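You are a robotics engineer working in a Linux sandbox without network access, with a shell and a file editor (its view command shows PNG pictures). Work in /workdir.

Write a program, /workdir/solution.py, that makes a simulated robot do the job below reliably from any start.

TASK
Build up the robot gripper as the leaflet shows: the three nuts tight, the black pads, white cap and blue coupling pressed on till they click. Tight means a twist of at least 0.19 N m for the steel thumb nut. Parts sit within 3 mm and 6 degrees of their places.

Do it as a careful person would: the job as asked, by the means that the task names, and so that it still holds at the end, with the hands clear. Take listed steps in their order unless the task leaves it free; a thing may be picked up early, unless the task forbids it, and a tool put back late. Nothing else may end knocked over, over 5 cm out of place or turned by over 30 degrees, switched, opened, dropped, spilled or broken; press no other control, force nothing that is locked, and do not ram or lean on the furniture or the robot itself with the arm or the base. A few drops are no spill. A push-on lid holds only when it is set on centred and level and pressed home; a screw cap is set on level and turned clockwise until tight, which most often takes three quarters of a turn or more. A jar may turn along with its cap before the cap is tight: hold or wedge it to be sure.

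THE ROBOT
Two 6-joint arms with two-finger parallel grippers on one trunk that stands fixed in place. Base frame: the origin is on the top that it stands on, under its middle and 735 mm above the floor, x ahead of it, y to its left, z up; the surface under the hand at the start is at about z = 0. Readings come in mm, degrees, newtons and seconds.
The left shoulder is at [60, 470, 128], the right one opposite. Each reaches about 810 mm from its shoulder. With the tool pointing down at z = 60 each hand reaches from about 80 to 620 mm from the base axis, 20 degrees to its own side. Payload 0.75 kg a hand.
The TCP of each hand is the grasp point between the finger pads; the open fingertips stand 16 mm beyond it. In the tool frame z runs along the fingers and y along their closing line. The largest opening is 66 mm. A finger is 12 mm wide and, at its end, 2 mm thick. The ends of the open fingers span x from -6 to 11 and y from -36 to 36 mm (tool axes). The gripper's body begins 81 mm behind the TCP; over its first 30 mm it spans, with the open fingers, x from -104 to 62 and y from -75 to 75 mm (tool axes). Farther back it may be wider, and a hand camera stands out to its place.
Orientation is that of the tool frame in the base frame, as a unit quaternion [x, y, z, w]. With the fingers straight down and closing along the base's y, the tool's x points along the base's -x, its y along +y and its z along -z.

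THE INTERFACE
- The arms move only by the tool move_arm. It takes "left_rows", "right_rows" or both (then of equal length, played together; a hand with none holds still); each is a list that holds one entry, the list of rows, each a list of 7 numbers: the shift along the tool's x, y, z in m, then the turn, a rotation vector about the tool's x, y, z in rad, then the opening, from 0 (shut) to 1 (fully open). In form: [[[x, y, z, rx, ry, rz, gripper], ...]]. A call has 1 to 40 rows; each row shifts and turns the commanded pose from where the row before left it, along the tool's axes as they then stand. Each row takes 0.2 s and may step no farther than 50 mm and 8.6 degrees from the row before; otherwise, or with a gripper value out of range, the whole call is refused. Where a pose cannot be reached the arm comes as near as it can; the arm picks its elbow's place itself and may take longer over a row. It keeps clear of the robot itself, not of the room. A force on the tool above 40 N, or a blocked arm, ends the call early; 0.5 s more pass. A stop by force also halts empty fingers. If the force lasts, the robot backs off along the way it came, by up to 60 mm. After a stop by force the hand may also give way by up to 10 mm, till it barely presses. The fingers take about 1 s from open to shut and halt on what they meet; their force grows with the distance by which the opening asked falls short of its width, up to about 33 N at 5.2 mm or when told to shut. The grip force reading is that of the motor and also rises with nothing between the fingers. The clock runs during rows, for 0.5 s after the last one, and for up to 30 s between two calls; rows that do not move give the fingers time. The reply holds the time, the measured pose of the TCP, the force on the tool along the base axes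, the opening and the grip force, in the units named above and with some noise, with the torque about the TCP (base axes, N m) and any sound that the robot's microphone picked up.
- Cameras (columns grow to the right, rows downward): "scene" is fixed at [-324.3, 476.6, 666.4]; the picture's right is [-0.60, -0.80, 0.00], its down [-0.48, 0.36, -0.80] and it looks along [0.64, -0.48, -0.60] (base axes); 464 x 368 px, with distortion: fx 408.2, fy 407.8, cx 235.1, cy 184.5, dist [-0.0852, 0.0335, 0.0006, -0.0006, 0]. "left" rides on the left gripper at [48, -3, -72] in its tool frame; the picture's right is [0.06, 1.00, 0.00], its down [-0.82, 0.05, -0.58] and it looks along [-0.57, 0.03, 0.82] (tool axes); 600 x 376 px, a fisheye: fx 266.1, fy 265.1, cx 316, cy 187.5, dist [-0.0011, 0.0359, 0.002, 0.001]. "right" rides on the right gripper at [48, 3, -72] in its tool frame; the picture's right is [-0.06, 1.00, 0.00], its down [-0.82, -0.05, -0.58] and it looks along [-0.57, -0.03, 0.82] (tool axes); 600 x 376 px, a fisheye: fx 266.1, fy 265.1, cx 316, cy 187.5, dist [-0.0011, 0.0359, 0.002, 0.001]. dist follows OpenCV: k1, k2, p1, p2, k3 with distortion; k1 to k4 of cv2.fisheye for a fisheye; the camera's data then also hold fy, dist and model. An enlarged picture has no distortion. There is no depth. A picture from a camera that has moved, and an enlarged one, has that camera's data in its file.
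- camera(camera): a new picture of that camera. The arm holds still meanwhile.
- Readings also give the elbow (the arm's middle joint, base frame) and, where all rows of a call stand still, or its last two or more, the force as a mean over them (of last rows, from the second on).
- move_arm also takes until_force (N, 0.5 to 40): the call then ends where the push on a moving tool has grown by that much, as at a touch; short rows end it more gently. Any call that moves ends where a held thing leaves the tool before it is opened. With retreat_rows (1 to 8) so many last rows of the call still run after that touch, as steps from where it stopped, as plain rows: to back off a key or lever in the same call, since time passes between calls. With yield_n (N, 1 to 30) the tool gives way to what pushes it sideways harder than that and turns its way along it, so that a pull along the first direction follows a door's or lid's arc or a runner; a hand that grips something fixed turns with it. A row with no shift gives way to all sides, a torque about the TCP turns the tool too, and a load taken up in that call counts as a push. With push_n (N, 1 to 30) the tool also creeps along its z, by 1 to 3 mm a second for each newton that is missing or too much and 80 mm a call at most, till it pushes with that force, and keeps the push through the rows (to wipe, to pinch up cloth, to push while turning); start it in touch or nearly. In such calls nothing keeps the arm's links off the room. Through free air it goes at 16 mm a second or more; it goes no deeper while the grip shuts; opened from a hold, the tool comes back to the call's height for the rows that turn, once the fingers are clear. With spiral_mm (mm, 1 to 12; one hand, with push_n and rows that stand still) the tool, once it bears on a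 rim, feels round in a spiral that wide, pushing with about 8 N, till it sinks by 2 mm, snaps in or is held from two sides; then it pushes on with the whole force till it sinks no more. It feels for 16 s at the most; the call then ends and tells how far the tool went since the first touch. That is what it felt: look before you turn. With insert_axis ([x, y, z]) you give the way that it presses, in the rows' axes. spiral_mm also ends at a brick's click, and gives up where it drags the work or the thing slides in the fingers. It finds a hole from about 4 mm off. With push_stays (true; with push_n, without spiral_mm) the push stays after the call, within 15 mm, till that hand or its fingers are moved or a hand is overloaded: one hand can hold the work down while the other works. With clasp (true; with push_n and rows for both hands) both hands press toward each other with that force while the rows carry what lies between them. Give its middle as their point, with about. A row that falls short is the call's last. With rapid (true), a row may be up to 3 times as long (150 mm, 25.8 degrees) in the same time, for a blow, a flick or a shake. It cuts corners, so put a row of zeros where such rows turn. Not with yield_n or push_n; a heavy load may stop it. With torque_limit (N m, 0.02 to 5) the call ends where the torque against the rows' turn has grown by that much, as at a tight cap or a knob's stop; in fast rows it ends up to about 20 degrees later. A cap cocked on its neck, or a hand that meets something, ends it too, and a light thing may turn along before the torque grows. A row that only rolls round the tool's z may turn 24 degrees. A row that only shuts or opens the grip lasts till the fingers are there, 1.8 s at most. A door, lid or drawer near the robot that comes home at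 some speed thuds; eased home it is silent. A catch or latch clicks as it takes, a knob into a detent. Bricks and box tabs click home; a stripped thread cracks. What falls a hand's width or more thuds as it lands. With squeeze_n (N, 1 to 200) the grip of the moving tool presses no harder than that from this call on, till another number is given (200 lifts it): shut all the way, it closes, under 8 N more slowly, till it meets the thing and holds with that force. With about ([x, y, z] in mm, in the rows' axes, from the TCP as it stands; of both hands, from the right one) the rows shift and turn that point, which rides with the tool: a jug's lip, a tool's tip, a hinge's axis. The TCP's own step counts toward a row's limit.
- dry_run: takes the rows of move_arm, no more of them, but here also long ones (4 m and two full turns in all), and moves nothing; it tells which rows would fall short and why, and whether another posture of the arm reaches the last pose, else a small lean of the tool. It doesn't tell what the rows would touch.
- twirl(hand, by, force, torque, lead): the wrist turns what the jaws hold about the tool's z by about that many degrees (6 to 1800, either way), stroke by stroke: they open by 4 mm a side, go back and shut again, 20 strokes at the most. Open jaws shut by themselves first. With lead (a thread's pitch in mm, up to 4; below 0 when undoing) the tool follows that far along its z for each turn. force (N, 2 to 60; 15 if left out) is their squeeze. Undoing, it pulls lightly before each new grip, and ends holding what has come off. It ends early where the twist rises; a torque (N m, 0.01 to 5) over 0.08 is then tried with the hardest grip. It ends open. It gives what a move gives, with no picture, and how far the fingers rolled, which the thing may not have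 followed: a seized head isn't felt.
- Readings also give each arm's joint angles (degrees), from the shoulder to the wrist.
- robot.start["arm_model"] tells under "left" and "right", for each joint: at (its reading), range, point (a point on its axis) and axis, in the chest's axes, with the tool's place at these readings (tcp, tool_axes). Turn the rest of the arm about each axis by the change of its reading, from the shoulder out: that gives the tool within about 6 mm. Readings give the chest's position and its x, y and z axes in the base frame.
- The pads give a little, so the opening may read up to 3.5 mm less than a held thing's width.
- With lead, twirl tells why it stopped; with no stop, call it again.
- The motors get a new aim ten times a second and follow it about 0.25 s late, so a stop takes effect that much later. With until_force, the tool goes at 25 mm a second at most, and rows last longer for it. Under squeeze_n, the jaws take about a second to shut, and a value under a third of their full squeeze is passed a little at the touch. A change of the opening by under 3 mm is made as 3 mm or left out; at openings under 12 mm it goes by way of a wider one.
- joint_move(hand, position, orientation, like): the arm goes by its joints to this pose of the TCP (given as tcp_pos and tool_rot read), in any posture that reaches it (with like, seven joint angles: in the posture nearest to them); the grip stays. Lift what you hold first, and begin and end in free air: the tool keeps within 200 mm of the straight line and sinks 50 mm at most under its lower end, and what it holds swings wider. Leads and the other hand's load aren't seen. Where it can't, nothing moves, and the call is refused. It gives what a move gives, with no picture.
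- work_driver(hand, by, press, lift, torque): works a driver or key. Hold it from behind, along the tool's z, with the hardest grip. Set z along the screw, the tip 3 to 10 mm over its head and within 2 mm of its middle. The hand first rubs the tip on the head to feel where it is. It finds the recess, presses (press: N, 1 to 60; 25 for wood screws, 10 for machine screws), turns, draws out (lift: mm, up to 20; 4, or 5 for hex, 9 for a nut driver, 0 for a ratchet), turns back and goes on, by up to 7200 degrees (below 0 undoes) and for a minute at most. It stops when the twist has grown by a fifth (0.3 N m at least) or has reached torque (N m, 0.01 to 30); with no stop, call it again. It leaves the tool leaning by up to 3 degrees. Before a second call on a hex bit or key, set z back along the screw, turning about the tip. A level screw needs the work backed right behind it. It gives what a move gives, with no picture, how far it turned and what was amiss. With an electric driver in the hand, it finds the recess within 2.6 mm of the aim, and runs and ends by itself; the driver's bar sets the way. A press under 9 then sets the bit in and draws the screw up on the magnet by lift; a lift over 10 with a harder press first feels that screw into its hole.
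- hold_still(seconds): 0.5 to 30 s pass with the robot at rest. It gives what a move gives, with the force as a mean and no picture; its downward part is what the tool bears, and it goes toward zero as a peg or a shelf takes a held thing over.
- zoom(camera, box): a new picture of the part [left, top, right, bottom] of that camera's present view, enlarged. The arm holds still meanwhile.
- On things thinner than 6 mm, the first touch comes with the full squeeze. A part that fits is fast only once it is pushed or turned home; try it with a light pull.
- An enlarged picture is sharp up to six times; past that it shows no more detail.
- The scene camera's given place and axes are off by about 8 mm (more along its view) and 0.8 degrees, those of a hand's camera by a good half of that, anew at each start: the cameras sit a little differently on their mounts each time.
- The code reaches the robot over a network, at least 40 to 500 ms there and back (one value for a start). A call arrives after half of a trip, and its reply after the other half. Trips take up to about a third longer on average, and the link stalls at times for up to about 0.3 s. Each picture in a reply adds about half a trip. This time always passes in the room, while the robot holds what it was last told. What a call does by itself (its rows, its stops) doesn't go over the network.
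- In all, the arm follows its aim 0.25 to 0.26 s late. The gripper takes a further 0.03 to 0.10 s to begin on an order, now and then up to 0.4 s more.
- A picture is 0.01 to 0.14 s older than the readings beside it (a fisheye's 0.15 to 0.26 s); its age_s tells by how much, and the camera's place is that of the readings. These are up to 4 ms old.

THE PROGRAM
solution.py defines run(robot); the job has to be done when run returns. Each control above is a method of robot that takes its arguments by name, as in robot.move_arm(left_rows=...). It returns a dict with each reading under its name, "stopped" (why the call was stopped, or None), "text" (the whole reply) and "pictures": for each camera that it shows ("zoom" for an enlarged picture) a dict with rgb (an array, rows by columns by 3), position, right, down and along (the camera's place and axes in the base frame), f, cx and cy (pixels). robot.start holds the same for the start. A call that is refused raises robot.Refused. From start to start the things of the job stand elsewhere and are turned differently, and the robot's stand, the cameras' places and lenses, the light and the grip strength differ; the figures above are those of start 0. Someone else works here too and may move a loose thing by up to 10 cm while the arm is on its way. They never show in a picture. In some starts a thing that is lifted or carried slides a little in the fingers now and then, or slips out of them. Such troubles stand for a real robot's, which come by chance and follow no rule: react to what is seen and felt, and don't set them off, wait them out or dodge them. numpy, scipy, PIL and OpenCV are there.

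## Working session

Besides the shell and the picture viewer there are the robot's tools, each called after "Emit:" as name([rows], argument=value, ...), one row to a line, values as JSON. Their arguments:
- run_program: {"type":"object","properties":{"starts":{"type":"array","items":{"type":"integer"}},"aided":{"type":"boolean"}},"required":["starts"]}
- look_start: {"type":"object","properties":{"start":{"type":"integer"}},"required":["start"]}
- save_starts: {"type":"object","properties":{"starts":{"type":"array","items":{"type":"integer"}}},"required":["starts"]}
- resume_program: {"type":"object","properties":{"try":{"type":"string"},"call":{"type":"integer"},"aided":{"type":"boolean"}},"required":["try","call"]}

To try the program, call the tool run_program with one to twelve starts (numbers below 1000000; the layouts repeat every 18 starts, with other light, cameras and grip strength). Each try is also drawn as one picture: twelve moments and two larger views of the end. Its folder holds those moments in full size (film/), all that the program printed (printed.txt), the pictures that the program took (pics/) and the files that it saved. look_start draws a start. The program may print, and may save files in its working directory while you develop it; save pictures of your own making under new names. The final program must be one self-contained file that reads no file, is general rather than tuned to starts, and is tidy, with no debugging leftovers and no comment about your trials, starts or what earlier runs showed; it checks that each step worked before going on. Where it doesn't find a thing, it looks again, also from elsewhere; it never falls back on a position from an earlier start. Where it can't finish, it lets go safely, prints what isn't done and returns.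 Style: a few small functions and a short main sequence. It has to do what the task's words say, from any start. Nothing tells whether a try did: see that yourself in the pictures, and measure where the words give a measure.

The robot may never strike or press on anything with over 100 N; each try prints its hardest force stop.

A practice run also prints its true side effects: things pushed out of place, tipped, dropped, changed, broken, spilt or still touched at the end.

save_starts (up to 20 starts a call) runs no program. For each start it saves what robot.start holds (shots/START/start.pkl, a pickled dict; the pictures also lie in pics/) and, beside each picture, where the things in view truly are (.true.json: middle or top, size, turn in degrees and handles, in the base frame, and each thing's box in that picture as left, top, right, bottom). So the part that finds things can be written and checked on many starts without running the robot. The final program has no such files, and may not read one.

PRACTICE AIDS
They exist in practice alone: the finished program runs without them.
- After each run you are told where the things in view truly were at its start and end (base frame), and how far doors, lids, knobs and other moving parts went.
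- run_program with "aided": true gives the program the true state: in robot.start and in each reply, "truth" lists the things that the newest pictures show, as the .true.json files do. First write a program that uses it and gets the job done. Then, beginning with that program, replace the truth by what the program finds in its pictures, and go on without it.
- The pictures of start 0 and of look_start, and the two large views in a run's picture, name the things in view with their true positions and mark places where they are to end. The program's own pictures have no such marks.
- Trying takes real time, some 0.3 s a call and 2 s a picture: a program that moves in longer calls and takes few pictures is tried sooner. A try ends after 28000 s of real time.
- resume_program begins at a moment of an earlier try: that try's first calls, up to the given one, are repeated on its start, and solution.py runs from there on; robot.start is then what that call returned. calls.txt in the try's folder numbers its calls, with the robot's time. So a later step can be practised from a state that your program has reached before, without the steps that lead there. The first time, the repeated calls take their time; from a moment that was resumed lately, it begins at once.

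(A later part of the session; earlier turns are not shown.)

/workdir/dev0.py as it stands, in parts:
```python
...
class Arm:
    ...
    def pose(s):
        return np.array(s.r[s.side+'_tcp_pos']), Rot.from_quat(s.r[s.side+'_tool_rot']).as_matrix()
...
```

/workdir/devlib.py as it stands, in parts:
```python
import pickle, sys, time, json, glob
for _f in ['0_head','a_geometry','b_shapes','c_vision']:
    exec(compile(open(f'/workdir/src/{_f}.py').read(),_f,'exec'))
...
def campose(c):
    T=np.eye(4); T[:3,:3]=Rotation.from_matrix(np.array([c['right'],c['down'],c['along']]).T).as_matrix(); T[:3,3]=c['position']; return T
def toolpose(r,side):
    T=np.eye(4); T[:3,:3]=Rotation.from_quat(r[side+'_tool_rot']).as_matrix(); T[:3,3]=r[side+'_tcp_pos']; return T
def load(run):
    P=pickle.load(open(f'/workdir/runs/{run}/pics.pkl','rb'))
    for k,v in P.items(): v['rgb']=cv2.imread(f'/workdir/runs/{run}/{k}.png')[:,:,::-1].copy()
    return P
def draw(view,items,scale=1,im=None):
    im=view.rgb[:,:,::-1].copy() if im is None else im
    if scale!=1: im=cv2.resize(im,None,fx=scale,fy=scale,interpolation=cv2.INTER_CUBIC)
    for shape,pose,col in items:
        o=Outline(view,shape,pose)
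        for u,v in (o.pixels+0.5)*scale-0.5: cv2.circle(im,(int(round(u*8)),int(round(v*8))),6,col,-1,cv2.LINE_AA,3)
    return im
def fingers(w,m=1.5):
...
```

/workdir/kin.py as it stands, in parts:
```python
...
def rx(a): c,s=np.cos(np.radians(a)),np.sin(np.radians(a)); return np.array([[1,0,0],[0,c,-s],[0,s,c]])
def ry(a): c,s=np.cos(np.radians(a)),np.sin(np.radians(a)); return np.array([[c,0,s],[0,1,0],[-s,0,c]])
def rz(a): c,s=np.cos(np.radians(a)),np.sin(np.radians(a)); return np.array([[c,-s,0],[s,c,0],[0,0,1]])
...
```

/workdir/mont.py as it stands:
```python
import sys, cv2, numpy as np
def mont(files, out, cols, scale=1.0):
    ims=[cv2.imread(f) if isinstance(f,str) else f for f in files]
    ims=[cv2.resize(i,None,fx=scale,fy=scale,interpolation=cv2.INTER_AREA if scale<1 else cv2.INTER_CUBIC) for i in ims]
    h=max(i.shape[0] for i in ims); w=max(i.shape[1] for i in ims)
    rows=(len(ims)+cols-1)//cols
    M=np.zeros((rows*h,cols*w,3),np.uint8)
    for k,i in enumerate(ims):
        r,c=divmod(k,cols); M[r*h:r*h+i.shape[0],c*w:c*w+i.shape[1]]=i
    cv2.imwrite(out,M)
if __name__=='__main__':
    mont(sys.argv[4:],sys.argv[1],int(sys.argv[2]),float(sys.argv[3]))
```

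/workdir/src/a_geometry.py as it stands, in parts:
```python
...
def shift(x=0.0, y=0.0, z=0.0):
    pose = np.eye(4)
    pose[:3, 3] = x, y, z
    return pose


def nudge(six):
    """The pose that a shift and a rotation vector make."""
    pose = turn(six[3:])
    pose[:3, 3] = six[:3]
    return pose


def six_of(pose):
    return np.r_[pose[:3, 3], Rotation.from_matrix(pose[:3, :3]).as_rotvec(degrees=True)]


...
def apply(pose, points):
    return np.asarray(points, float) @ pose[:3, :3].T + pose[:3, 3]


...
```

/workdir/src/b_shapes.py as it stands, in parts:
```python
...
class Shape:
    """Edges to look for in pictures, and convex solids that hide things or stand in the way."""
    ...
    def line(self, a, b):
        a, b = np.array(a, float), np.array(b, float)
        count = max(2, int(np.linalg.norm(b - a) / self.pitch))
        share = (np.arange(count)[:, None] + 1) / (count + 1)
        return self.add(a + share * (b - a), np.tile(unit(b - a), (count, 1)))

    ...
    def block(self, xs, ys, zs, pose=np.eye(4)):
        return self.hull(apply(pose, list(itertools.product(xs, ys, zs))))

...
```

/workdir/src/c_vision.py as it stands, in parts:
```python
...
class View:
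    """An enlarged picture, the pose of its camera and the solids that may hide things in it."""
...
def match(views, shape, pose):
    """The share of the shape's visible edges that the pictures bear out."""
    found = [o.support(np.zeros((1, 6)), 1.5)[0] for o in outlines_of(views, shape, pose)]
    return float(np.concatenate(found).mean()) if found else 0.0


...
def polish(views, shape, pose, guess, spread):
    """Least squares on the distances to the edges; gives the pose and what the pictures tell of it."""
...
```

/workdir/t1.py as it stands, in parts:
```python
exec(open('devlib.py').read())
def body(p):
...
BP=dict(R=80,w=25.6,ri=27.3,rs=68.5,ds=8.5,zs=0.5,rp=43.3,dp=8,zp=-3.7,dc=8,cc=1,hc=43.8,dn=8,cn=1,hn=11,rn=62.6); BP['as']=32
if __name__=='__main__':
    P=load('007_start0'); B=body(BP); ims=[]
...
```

View /workdir/v/a.png

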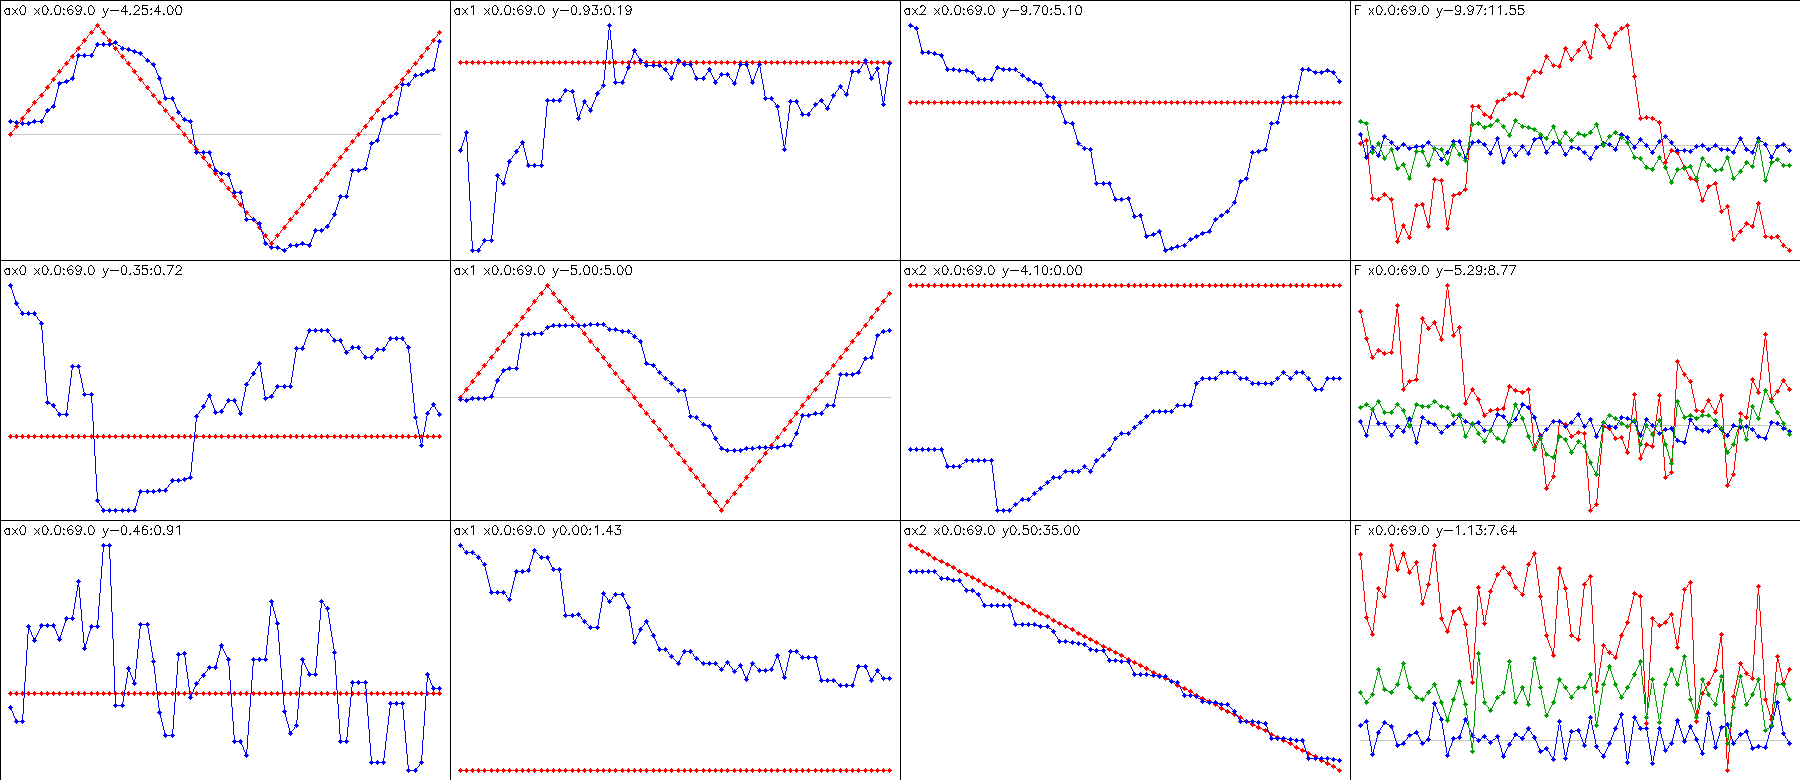

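```bash
cd /workdir; cat > src/d_kin.py <<'E'
# ---------------------------------------------------------------- the arms' kinematics

UPPER, UPPER_RISE, FOREARM, HAND = 305.85, 78.77, 300.0, 199.75
LOWEST = np.array([-175, -104, 2, -175, -105, -175])
HIGHEST = np.array([175, 70, 178, 175, 126, 175])
SIGN = {"left": -1, "right": 1}
MOUNT = {"left": nudge([47.5, -3.0, -70.7, -28.06, -26.45, 83.65]),
         "right": nudge([47.5, 2.9, -71.7, -26.87, -28.52, 90.24])}


def shoulder(side):
    return np.array([60.0, -470.0 * SIGN[side], 128.0])


def forward(side, q):
    """The pose of the TCP at six joint angles."""
    s = SIGN[side]
    elbow = shift(*shoulder(side)) @ rz(s * q[0]) @ ry(q[1] - UPPER_RISE) @ shift(UPPER)
    wrist = elbow @ ry(q[2] - 90 + UPPER_RISE) @ shift(FOREARM)
    return wrist @ rx(s * q[3]) @ ry(q[4]) @ rx(s * q[5]) @ shift(HAND) @ ry(90)


def inverse(side, pose):
    """The joint angles, elbow up, that bring the TCP to a pose (or nearest, with a straight arm)."""
    s = SIGN[side]
    wrist = pose[:3, 3] - HAND * pose[:3, 2] - shoulder(side)
    far = np.clip(np.linalg.norm(wrist), 20, UPPER + FOREARM - 1e-6)
    rise = np.degrees(np.arctan2(wrist[2], np.hypot(wrist[0], wrist[1])))
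    above = np.degrees(np.arccos((UPPER ** 2 + far ** 2 - FOREARM ** 2) / (2 * UPPER * far)))
    below = np.degrees(np.arccos((FOREARM ** 2 + far ** 2 - UPPER ** 2) / (2 * FOREARM * far)))
    heading = np.degrees(np.arctan2(wrist[1], wrist[0]))
    q1 = UPPER_RISE - rise - above
    m = inv(rz(heading) @ ry(below - rise)) @ pose @ ry(-90)
    return np.array([s * heading, q1, 90 - q1 - rise + below,
                     s * np.degrees(np.arctan2(m[1, 0], -m[2, 0])),
                     np.degrees(np.arccos(np.clip(m[0, 0], -1, 1))),
                     s * np.degrees(np.arctan2(m[0, 1], m[0, 2]))])


E
sed -i "s/'c_vision'\]/'c_vision','d_kin']/" devlib.py
cat > t5.py <<'E'
# joint calibration weighted with the fits' information
exec(open('t1.py').read().split("if __name__")[0])
BP={'R': 80.0, 'w': 25.57, 'ri': 27.08, 'rs': 68.28, 'ds': 8.76, 'zs': 0.89, 'rp': 43.15, 'dp': 8.02, 'zp': -2.59, 'dc': 8.01, 'cc': 1.04, 'hc': 44.77, 'dn': 7.87, 'cn': 0.94, 'hn': 11.53, 'rn': 62.16, 'as': 32.0}
B=body(BP); D=pickle.load(open('cal1.pkl','rb')); out=[]
for m,T in D:
    c=dict(m[3]); c['rgb']=cv2.imread(f'runs/{m[0]}/{m[1]}{m[2]}.png')[:,:,::-1].copy()
    v=View(c,campose(c),[(fingers(66),toolpose(c['reading'],m[1]))])
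    T2,info=polish([v],B,T,T,np.eye(6)*30)
    out.append(dict(run=m[0],side=m[1],q=inverse(m[1],campose(c)@inv(MOUNT[m[1]])),obs=inv(v.pose)@T2,info=info,match=match([v],B,T2),moved=six_of(inv(toolpose(c['reading'],m[1]))@campose(c)@inv(MOUNT[m[1]])),age=c['age_s']))
pickle.dump(out,open('cal2.pkl','wb'))
print(np.median([np.sqrt(np.diag(np.linalg.inv(o['info']))) for o in out],0).round(3).tolist(),np.min([o['match'] for o in out]))
E
python3 t5.py
cat > t6.py <<'E'
exec(open('devlib.py').read())
D=pickle.load(open('cal2.pkl','rb'))
def lever(side,q):
    out=[]
    for j in range(6):
        d=np.zeros(6); d[j]=0.01
        a,b=forward(side,q+d),forward(side,q-d)
        f=lambda T,z,x=0:apply(T,[x,0,z])[2]
        out.append([-(f(a,-200)-f(b,-200))/np.radians(0.02)/500,-(f(a,-100)-f(a,-200)-f(b,-100)+f(b,-200))/np.radians(0.02)/100,-(f(a,-100,-100)-f(a,-100)-f(b,-100,-100)+f(b,-100))/np.radians(0.02)/100])
    return np.array(out)
for r in D: r['g']=lever(r['side'],r['q'])
runs=sorted({r['run'] for r in D})
def solve(nf,feat,name,extra=None):
    # x: per run body(3)+2*12 ; global: H, scale, feats
    def model(x,r):
        i=runs.index(r['run']); y=x[i*27:i*27+27]; a=y[3:15] if r['side']=='right' else y[15:27]; G=x[81:]
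        O=r['obs'].copy(); O[:3,3]*=1+G[1]/100
        return six_of(inv(shift(y[0],y[1],G[0])@rz(y[2]))@forward(r['side'],r['q']+a[:6]+feat(r,G[2:]))@MOUNT[r['side']]@nudge(a[6:])@O)
    x=np.r_[np.tile(np.r_[285,-20,0,np.zeros(24)],3),56,0,np.zeros(nf)]
    pr=np.r_[np.tile(np.r_[0,0,0,np.tile([1,1,1,.3,.6,.6,.25,.25,.12,1.5,1.5,1.5],2)],3),0,0,np.ones(nf)*.3]
    for it in range(4):
        E=np.array([model(x,r) for r in D]); J=np.zeros((len(D),6,len(x)))
        for n,r in enumerate(D):
            i=runs.index(r['run']); o=3 if r['side']=='right' else 15
            for k in [*range(i*27,i*27+3),*range(i*27+o,i*27+o+12),*range(81,len(x))]:
                d=np.zeros(len(x)); d[k]=1e-3; J[n,:,k]=(model(x+d,r)-E[n])/1e-3
        w=np.array([3,3,3,7,7,7.])[None]*np.ones((len(D),1))
        if it>1: w=w/np.sqrt(1+((E*w)**2).sum(1,keepdims=True)/12)
        A=np.vstack([(J*w[...,None]).reshape(-1,len(x)),np.diag(pr)]); x=x-np.linalg.lstsq(A,np.r_[(E*w).ravel(),pr*x],rcond=None)[0]
    E=np.array([model(x,r) for r in D])
    print(name,'rms',E.std(0),'mad',1.48*np.median(np.abs(E),0),'glob',x[81:],'sd',np.sqrt(np.diag(np.linalg.inv(A.T@A)))[81:])
    return x,E
if __name__=='__main__':
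    x,E=solve(0,lambda r,G:0,'none')
    x,E=solve(5,lambda r,G:np.r_[0,G[0]*r['g'][1,0],G[1]*r['g'][2,0],G[2]*r['g'][3,1],G[3]*r['g'][4,1],G[4]*r['g'][5,2]],'lin')
    x,E=solve(8,lambda r,G:np.r_[0,G[0]*r['g'][1,0],G[1]*r['g'][2,0],G[2]*r['g'][3,1]+G[5]*np.tanh(r['g'][3,1]*20),G[3]*r['g'][4,1]+G[6]*np.tanh(r['g'][4,1]*20),G[4]*r['g'][5,2]+G[7]*np.tanh(r['g'][5,2]*20)],'lin+sign')
    for i in range(3): print(x[i*27:i*27+3],x[i*27+3:i*27+15],x[i*27+15:i*27+27])
    pickle.dump((x,E),open('cal3.pkl','wb'))
    for n in np.argsort(-np.abs(E[:,3:]).max(1))[:8]: print(D[n]['run'],D[n]['side'],E[n],D[n]['match'],np.sqrt(np.diag(np.linalg.inv(D[n]['info']))),D[n]['moved'])
E
time python3 t6.py
```

```text
[0.057, 0.059, 0.161, 0.146, 0.146, 0.063] 0.5619664788246155
none rms [0.38 0.43 0.48 0.24 0.34 0.18] mad [0.3  0.29 0.3  0.15 0.2  0.11] glob [58.04 -0.44] sd [0.43 0.1 ]
lin rms [0.37 0.4  0.46 0.24 0.35 0.17] mad [0.31 0.26 0.3  0.14 0.2  0.1 ] glob [56.5  -0.41  0.02  0.26  0.39  0.16  0.15] sd [0.59 0.1  0.06 0.39 0.07 0.07 0.09]
lin+sign rms [0.38 0.4  0.46 0.24 0.35 0.17] mad [0.3  0.27 0.3  0.14 0.2  0.1 ] glob [56.52 -0.4   0.03  0.32  0.29  0.22  0.2   0.03 -0.02 -0.01] sd [0.59 0.11 0.06 0.39 0.1  0.11 0.19 0.02 0.02 0.05]
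[284.4  -18.07  -0.03] [-0.97 -0.39 -0.13  2.78  0.06  0.51 -1.47 -1.33 12.68  0.35  0.01  0.14] [ 0.17 -0.36 -0.22 -0.81  0.32  1.21  1.27 -4.36  8.59 -0.01  0.28 -0.08]
[284.85 -22.95  -0.31] [ 0.28  0.12  0.25 -2.02  0.36 -0.46  4.69  0.76 -5.18 -0.19  0.6   0.19] [-0.67 -0.12 -0.22  2.47 -0.14  1.94 -1.6   0.02  5.29 -0.04  0.14 -0.24]
[288.44 -21.66  -0.06] [ 1.02  0.09 -0.16 -2.97 -1.16  1.94 -0.16 -1.8   0.68 -0.08  0.08  0.44] [ 0.23 -0.27 -0.3   0.15 -1.84 -0.06 -2.1  -1.32 -9.09  0.29 -0.02  0.06]
007_start0 left [-0.47  2.25  1.08  1.7  -2.71  0.77] 0.5619664788246155 [0.12 0.47 0.32 0.11 0.14 0.13] [ 0.84 -0.18 -0.06 -0.01 -0.08  0.12]
007_start3 left [-0.17 -0.15 -1.64  0.47  1.77  0.05] 0.7403813004493713 [0.07 0.06 0.15 0.21 0.14 0.07] [ 0.7  -0.14  0.18  0.    0.09  0.07]
007_start3 right [-0.85  1.51  0.45  0.42 -1.27 -0.52] 0.8147463798522949 [0.16 0.15 0.22 0.18 0.15 0.09] [-0.63  0.18  0.33 -0.04 -0.   -0.05]
007_start1 right [-0.48 -0.51 -0.77 -0.65  0.92  1.07] 0.7017068862915039 [0.12 0.13 0.27 0.21 0.21 0.21] [-0.05 -0.53 -0.16 -0.1  -0.01  0.04]
007_start0 left [ 0.48 -0.18 -0.51  1.05 -0.22  0.29] 0.8358813524246216 [0.05 0.04 0.12 0.08 0.14 0.06] [ 0.46  0.35  0.22 -0.04  0.09 -0.04]
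007_start3 right [ 0.33 -0.11 -0.48  0.69 -0.54  0.26] 0.7753774523735046 [0.1  0.12 0.2  0.16 0.12 0.1 ] [ 0.1  -0.12 -0.11  0.02 -0.04  0.02]
007_start1 right [-1.54 -0.1   0.44  0.1  -0.69  0.19] 0.840743362903595 [0.08 0.23 0.24 0.14 0.09 0.11] [ 0.07  0.23 -0.21  0.05 -0.25 -0.1 ]
007_start3 right [ 0.08 -0.69 -1.26  0.35 -0.59 -0.16] 0.7858284711837769 [0.07 0.1  0.18 0.19 0.19 0.09] [ 0.23  0.08  0.32  0.07  0.02 -0.04]
real	0m15.767s
user	0m16.530s
sys	0m0.094s
```

```bash
cd /workdir; cat >> devlib.py <<'E'
def cal_of(start):
    x=pickle.load(open('/workdir/cal3.pkl','rb'))[0]; i={0:0,1:1,3:2}[start]; y=x[i*27:i*27+27]
    return {'right':y[3:15],'left':y[15:27]}
def truecam(c,side,cal):
    q=inverse(side,campose(c)@inv(MOUNT[side])); tool=forward(side,q+cal[side][:6])
    return tool,tool@MOUNT[side]@nudge(cal[side][6:])
E
cat > t7.py <<'E'
exec(open('devlib.py').read())
def tip(p):
    s=Shape(1.0); L=30
    a=np.array([p['x1'],p['a'],p['z']]); b=np.array([p['x0'],p['a'],p['z']]); c=a+[0,p['t'],0]
    s.line(a,b).line(b,b+np.array([-p['k'],p['b'],-1])*L).line(c,c+np.array([p['k'],p['c'],-1])*L).line(a,c)
    s.block([100,101],[0,1],[0,1])
    return s
def pair(p,w):
    t=tip(p); s=Shape()
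    for sg in (1,-1): s.add((t.points+[0,w/2,0])*[1,sg,1],t.tangents*[1,sg,1])
    return s.block([100,101],[0,1],[0,1])
p=dict(x1=6,x0=-6,a=0,z=16,t=2,k=0.3,b=0.02,c=0.25)
V=[]
for st,run,names in [(0,'008_start0',[s+g for s in('right','left') for g in ('100','60','30','15')])]+[(s,f'007_start{s}',[x+str(k) for x in('right','left') for k in (0,1,2,3)]) for s in (0,1,3)]:
    P=load(run); cal=cal_of(st)
    for n in names:
        side=n.rstrip('0123456789'); tool,cam=truecam(P[n],side,cal)
        V.append((st,side,View(P[n],inv(tool)@cam),P[n]['reading'][side+'_grip_width']))
ims=[]
for st,side,v,w in V:
    T,m,_=fit([v],pair(p,w),np.eye(4),[3,2,3,.3,.3,.3]); print(st,side,w,six_of(T),round(m,2))
    ims.append(draw(v,[(pair(p,w),T,(0,255,0))]))
mont([ims[i] for i in (0,2,4,7,16,28)],'v/a.png',3,0.8)
E
python3 t7.py
```

```text
0 right 66.0 [ 5.1   0.06  0.83 -0.01 -0.    0.02] 0.62
0 right 39.9 [ 3.86 -0.02 -5.33  0.02  0.03 -0.02] 0.58
0 right 20.1 [ 1.2  -0.01  1.68 -0.    0.05  0.03] 0.59
0 right 9.9 [ 1.64  0.04  0.94  0.04  0.13 -0.  ] 0.64
0 left 66.0 [ 3.66 -0.26 -3.18 -0.04 -0.01  0.1 ] 0.57
0 left 39.9 [ 3.9  -0.34 -3.83 -0.03  0.06  0.03] 0.56
0 left 20.1 [ 2.08 -0.47  1.37 -0.05  0.26  0.03] 0.61
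0 left 9.9 [ 2.79 -0.42  0.2  -0.14 -0.01  0.04] 0.63
0 right 66.0 [ 3.52 -0.06 -4.31  0.01  0.01  0.01] 0.59
0 right 66.0 [ 3.51 -0.16 -4.61 -0.    0.    0.02] 0.66
0 right 66.0 [ 3.55 -0.15 -4.76 -0.01 -0.01  0.04] 0.67
0 right 66.0 [ 3.44 -0.04 -4.5   0.    0.    0.04] 0.67
0 left 66.0 [ 3.76 -0.29 -3.7  -0.07  0.01  0.12] 0.68
0 left 66.0 [ 4.85 -0.11  2.52  0.    0.    0.01] 0.62
0 left 66.0 [ 3.5  -0.37 -2.9  -0.03  0.    0.05] 0.64
0 left 66.0 [ 3.58 -0.42 -3.13 -0.02  0.    0.05] 0.67
1 right 66.0 [ 3.95  0.47 -5.64 -0.   -0.    0.01] 0.71
1 right 66.0 [ 3.91  0.56 -5.4   0.01  0.02  0.01] 0.66
1 right 66.0 [ 3.87  0.49 -5.01 -0.01  0.02  0.01] 0.57
1 right 66.0 [ 3.84  0.52 -5.48  0.01  0.02 -0.02] 0.66
1 left 66.0 [ 3.68 -0.3  -3.58  0.01  0.01 -0.  ] 0.63
1 left 66.0 [ 3.72 -0.39 -3.75 -0.    0.01  0.  ] 0.58
1 left 66.0 [ 3.83 -0.33 -3.94 -0.    0.01  0.  ] 0.66
1 left 66.0 [ 3.67 -0.44 -3.86 -0.03  0.01  0.05] 0.61
3 right 66.0 [ 3.71  0.25 -4.2  -0.03 -0.01  0.04] 0.66
3 right 66.0 [ 3.65  0.28 -4.39 -0.    0.02  0.  ] 0.67
3 right 66.0 [ 3.76  0.4  -4.49  0.02  0.01 -0.02] 0.65
3 right 66.0 [ 3.73  0.34 -4.61  0.01  0.    0.01] 0.67
3 left 66.0 [ 3.61 -0.53 -4.09 -0.02  0.03  0.03] 0.67
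3 left 66.0 [ 3.75 -0.55 -4.62 -0.04  0.02  0.06] 0.7
3 left 66.0 [ 3.72 -0.56 -4.28 -0.04  0.03  0.06] 0.69
3 left 66.0 [ 3.89 -0.39 -4.95 -0.02  0.01  0.05] 0.71
```

View /workdir/v/a.png

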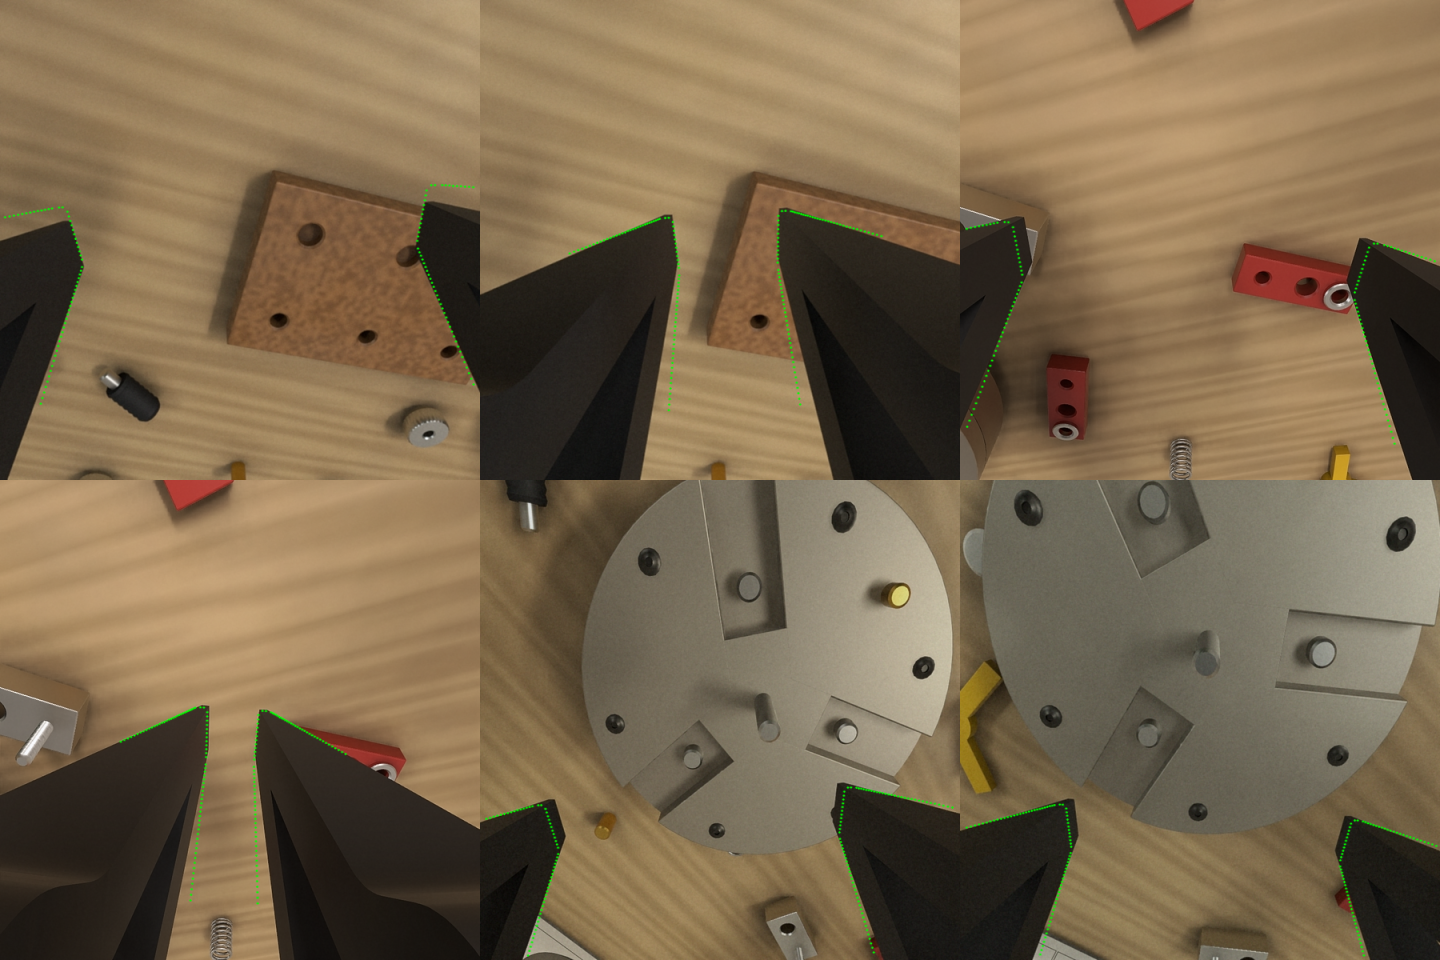

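```bash
cd /workdir && ls && cat src/0_head.py src/a_geometry.py src/b_shapes.py
```

```text
ba0.py
cal1.pkl
cal2.pkl
cal3.pkl
dev0.py
devlib.py
kin.py
mont.py
pics
runs
shots
solution.py
src
start0
t1.py
t2.py
t3.py
t4.py
t5.py
t6.py
t7.py
v
import itertools

import cv2
import numpy as np
from scipy.optimize import least_squares
from scipy.spatial import ConvexHull
from scipy.spatial.transform import Rotation


# ---------------------------------------------------------------- geometry
# Lengths are in mm and angles in degrees; a pose is a 4 x 4 matrix.

def unit(v):
    v = np.asarray(v, float)
    return v / (np.linalg.norm(v, axis=-1, keepdims=True) + 1e-12)


def turn(vector):
    pose = np.eye(4)
    pose[:3, :3] = cv2.Rodrigues(np.radians(np.asarray(vector, float)))[0]
    return pose


def rx(angle):
    return turn([angle, 0, 0])


def ry(angle):
    return turn([0, angle, 0])


def rz(angle):
    return turn([0, 0, angle])


def shift(x=0.0, y=0.0, z=0.0):
    pose = np.eye(4)
    pose[:3, 3] = x, y, z
    return pose


def nudge(six):
    """The pose that a shift and a rotation vector make."""
    pose = turn(six[3:])
    pose[:3, 3] = six[:3]
    return pose


def six_of(pose):
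    return np.r_[pose[:3, 3], Rotation.from_matrix(pose[:3, :3]).as_rotvec(degrees=True)]


def inv(pose):
    out = np.eye(4)
    out[:3, :3] = pose[:3, :3].T
    out[:3, 3] = -pose[:3, :3].T @ pose[:3, 3]
    return out


def apply(pose, points):
    return np.asarray(points, float) @ pose[:3, :3].T + pose[:3, 3]


def yaw_of(pose):
    return np.degrees(np.arctan2(pose[1, 0], pose[0, 0]))


def wrap(angle, period=360.0):
    return (angle + period / 2) % period - period / 2


def angle_between(a, b):
    return np.degrees(np.arccos(np.clip(unit(a) @ unit(b), -1, 1)))


def distance(a, b):
    return np.linalg.norm(a[:3, 3] - b[:3, 3])


# ---------------------------------------------------------------- shapes

class Shape:
    """Edges to look for in pictures, and convex solids that hide things or stand in the way."""

    def __init__(self, pitch=1.0):
        self.pitch = pitch
        self.points, self.tangents = np.zeros((0, 3)), np.zeros((0, 3))
        self.solids, self.rods = [], []

    def add(self, points, tangents):
        self.points = np.vstack([self.points, points])
        self.tangents = np.vstack([self.tangents, tangents])
        return self

    def line(self, a, b):
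        a, b = np.array(a, float), np.array(b, float)
        count = max(2, int(np.linalg.norm(b - a) / self.pitch))
        share = (np.arange(count)[:, None] + 1) / (count + 1)
        return self.add(a + share * (b - a), np.tile(unit(b - a), (count, 1)))

    def path(self, corners, z, pose=np.eye(4)):
        corners = apply(pose, [(x, y, z) for x, y in corners])
        for a, b in zip(corners, corners[1:]):
            self.line(a, b)
        return self

    def ring(self, radius, z, x=0.0, y=0.0, first=0.0, last=360.0):
        count = max(12, int(np.radians(last - first) * radius / self.pitch))
        a = np.radians(first + (np.arange(count) + 0.5) * (last - first) / count)
        return self.add(np.c_[x + radius * np.cos(a), y + radius * np.sin(a), np.full(count, z)],
                        np.c_[-np.sin(a), np.cos(a), np.zeros(count)])

    def hull(self, corners):
        planes = np.unique(ConvexHull(corners).equations.round(5), axis=0)
        self.solids.append(planes * [1, 1, 1, -1])
        return self

    def block(self, xs, ys, zs, pose=np.eye(4)):
        return self.hull(apply(pose, list(itertools.product(xs, ys, zs))))

    def box(self, xs, ys, zs):
        rim = [(xs[i], ys[j]) for i, j in ((0, 0), (1, 0), (1, 1), (0, 1), (0, 0))]
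        for x, y in rim[:4]:
            self.line((x, y, zs[0]), (x, y, zs[1]))
        return self.path(rim, zs[0]).path(rim, zs[1]).block(xs, ys, zs)

    def drum(self, radius, low, high, x=0.0, y=0.0):
        a = np.radians(np.arange(0, 360, 15))
        sides = np.c_[np.cos(a), np.sin(a), 0 * a, radius + x * np.cos(a) + y * np.sin(a)]
        sides[:, 3] -= 0.008 * radius
        self.solids.append(np.vstack([sides, [0, 0, 1, high], [0, 0, -1, -low]]))
        return self

    def rod(self, radius, low, high, x=0.0, y=0.0):
        """A drum whose two sides show as edges."""
        self.rods.append((radius, low, high, x, y))
        return self.drum(radius, low, high, x, y)

    def edges_from(self, eye):
        points, tangents = [self.points], [self.tangents]
        for radius, low, high, x, y in self.rods:
            count = max(2, int((high - low) / self.pitch))
            z = low + (np.arange(count) + 0.5) * (high - low) / count
            off = max(np.hypot(eye[0] - x, eye[1] - y), radius + 0.01)
            for side in (-1, 1):
                a = np.arctan2(eye[1] - y, eye[0] - x) + side * np.arccos(radius / off)
                points.append(np.c_[0 * z + x + radius * np.cos(a), 0 * z + y + radius * np.sin(a), z])
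                tangents.append(np.tile([0.0, 0.0, 1.0], (count, 1)))
        return np.vstack(points), np.vstack(tangents)
```

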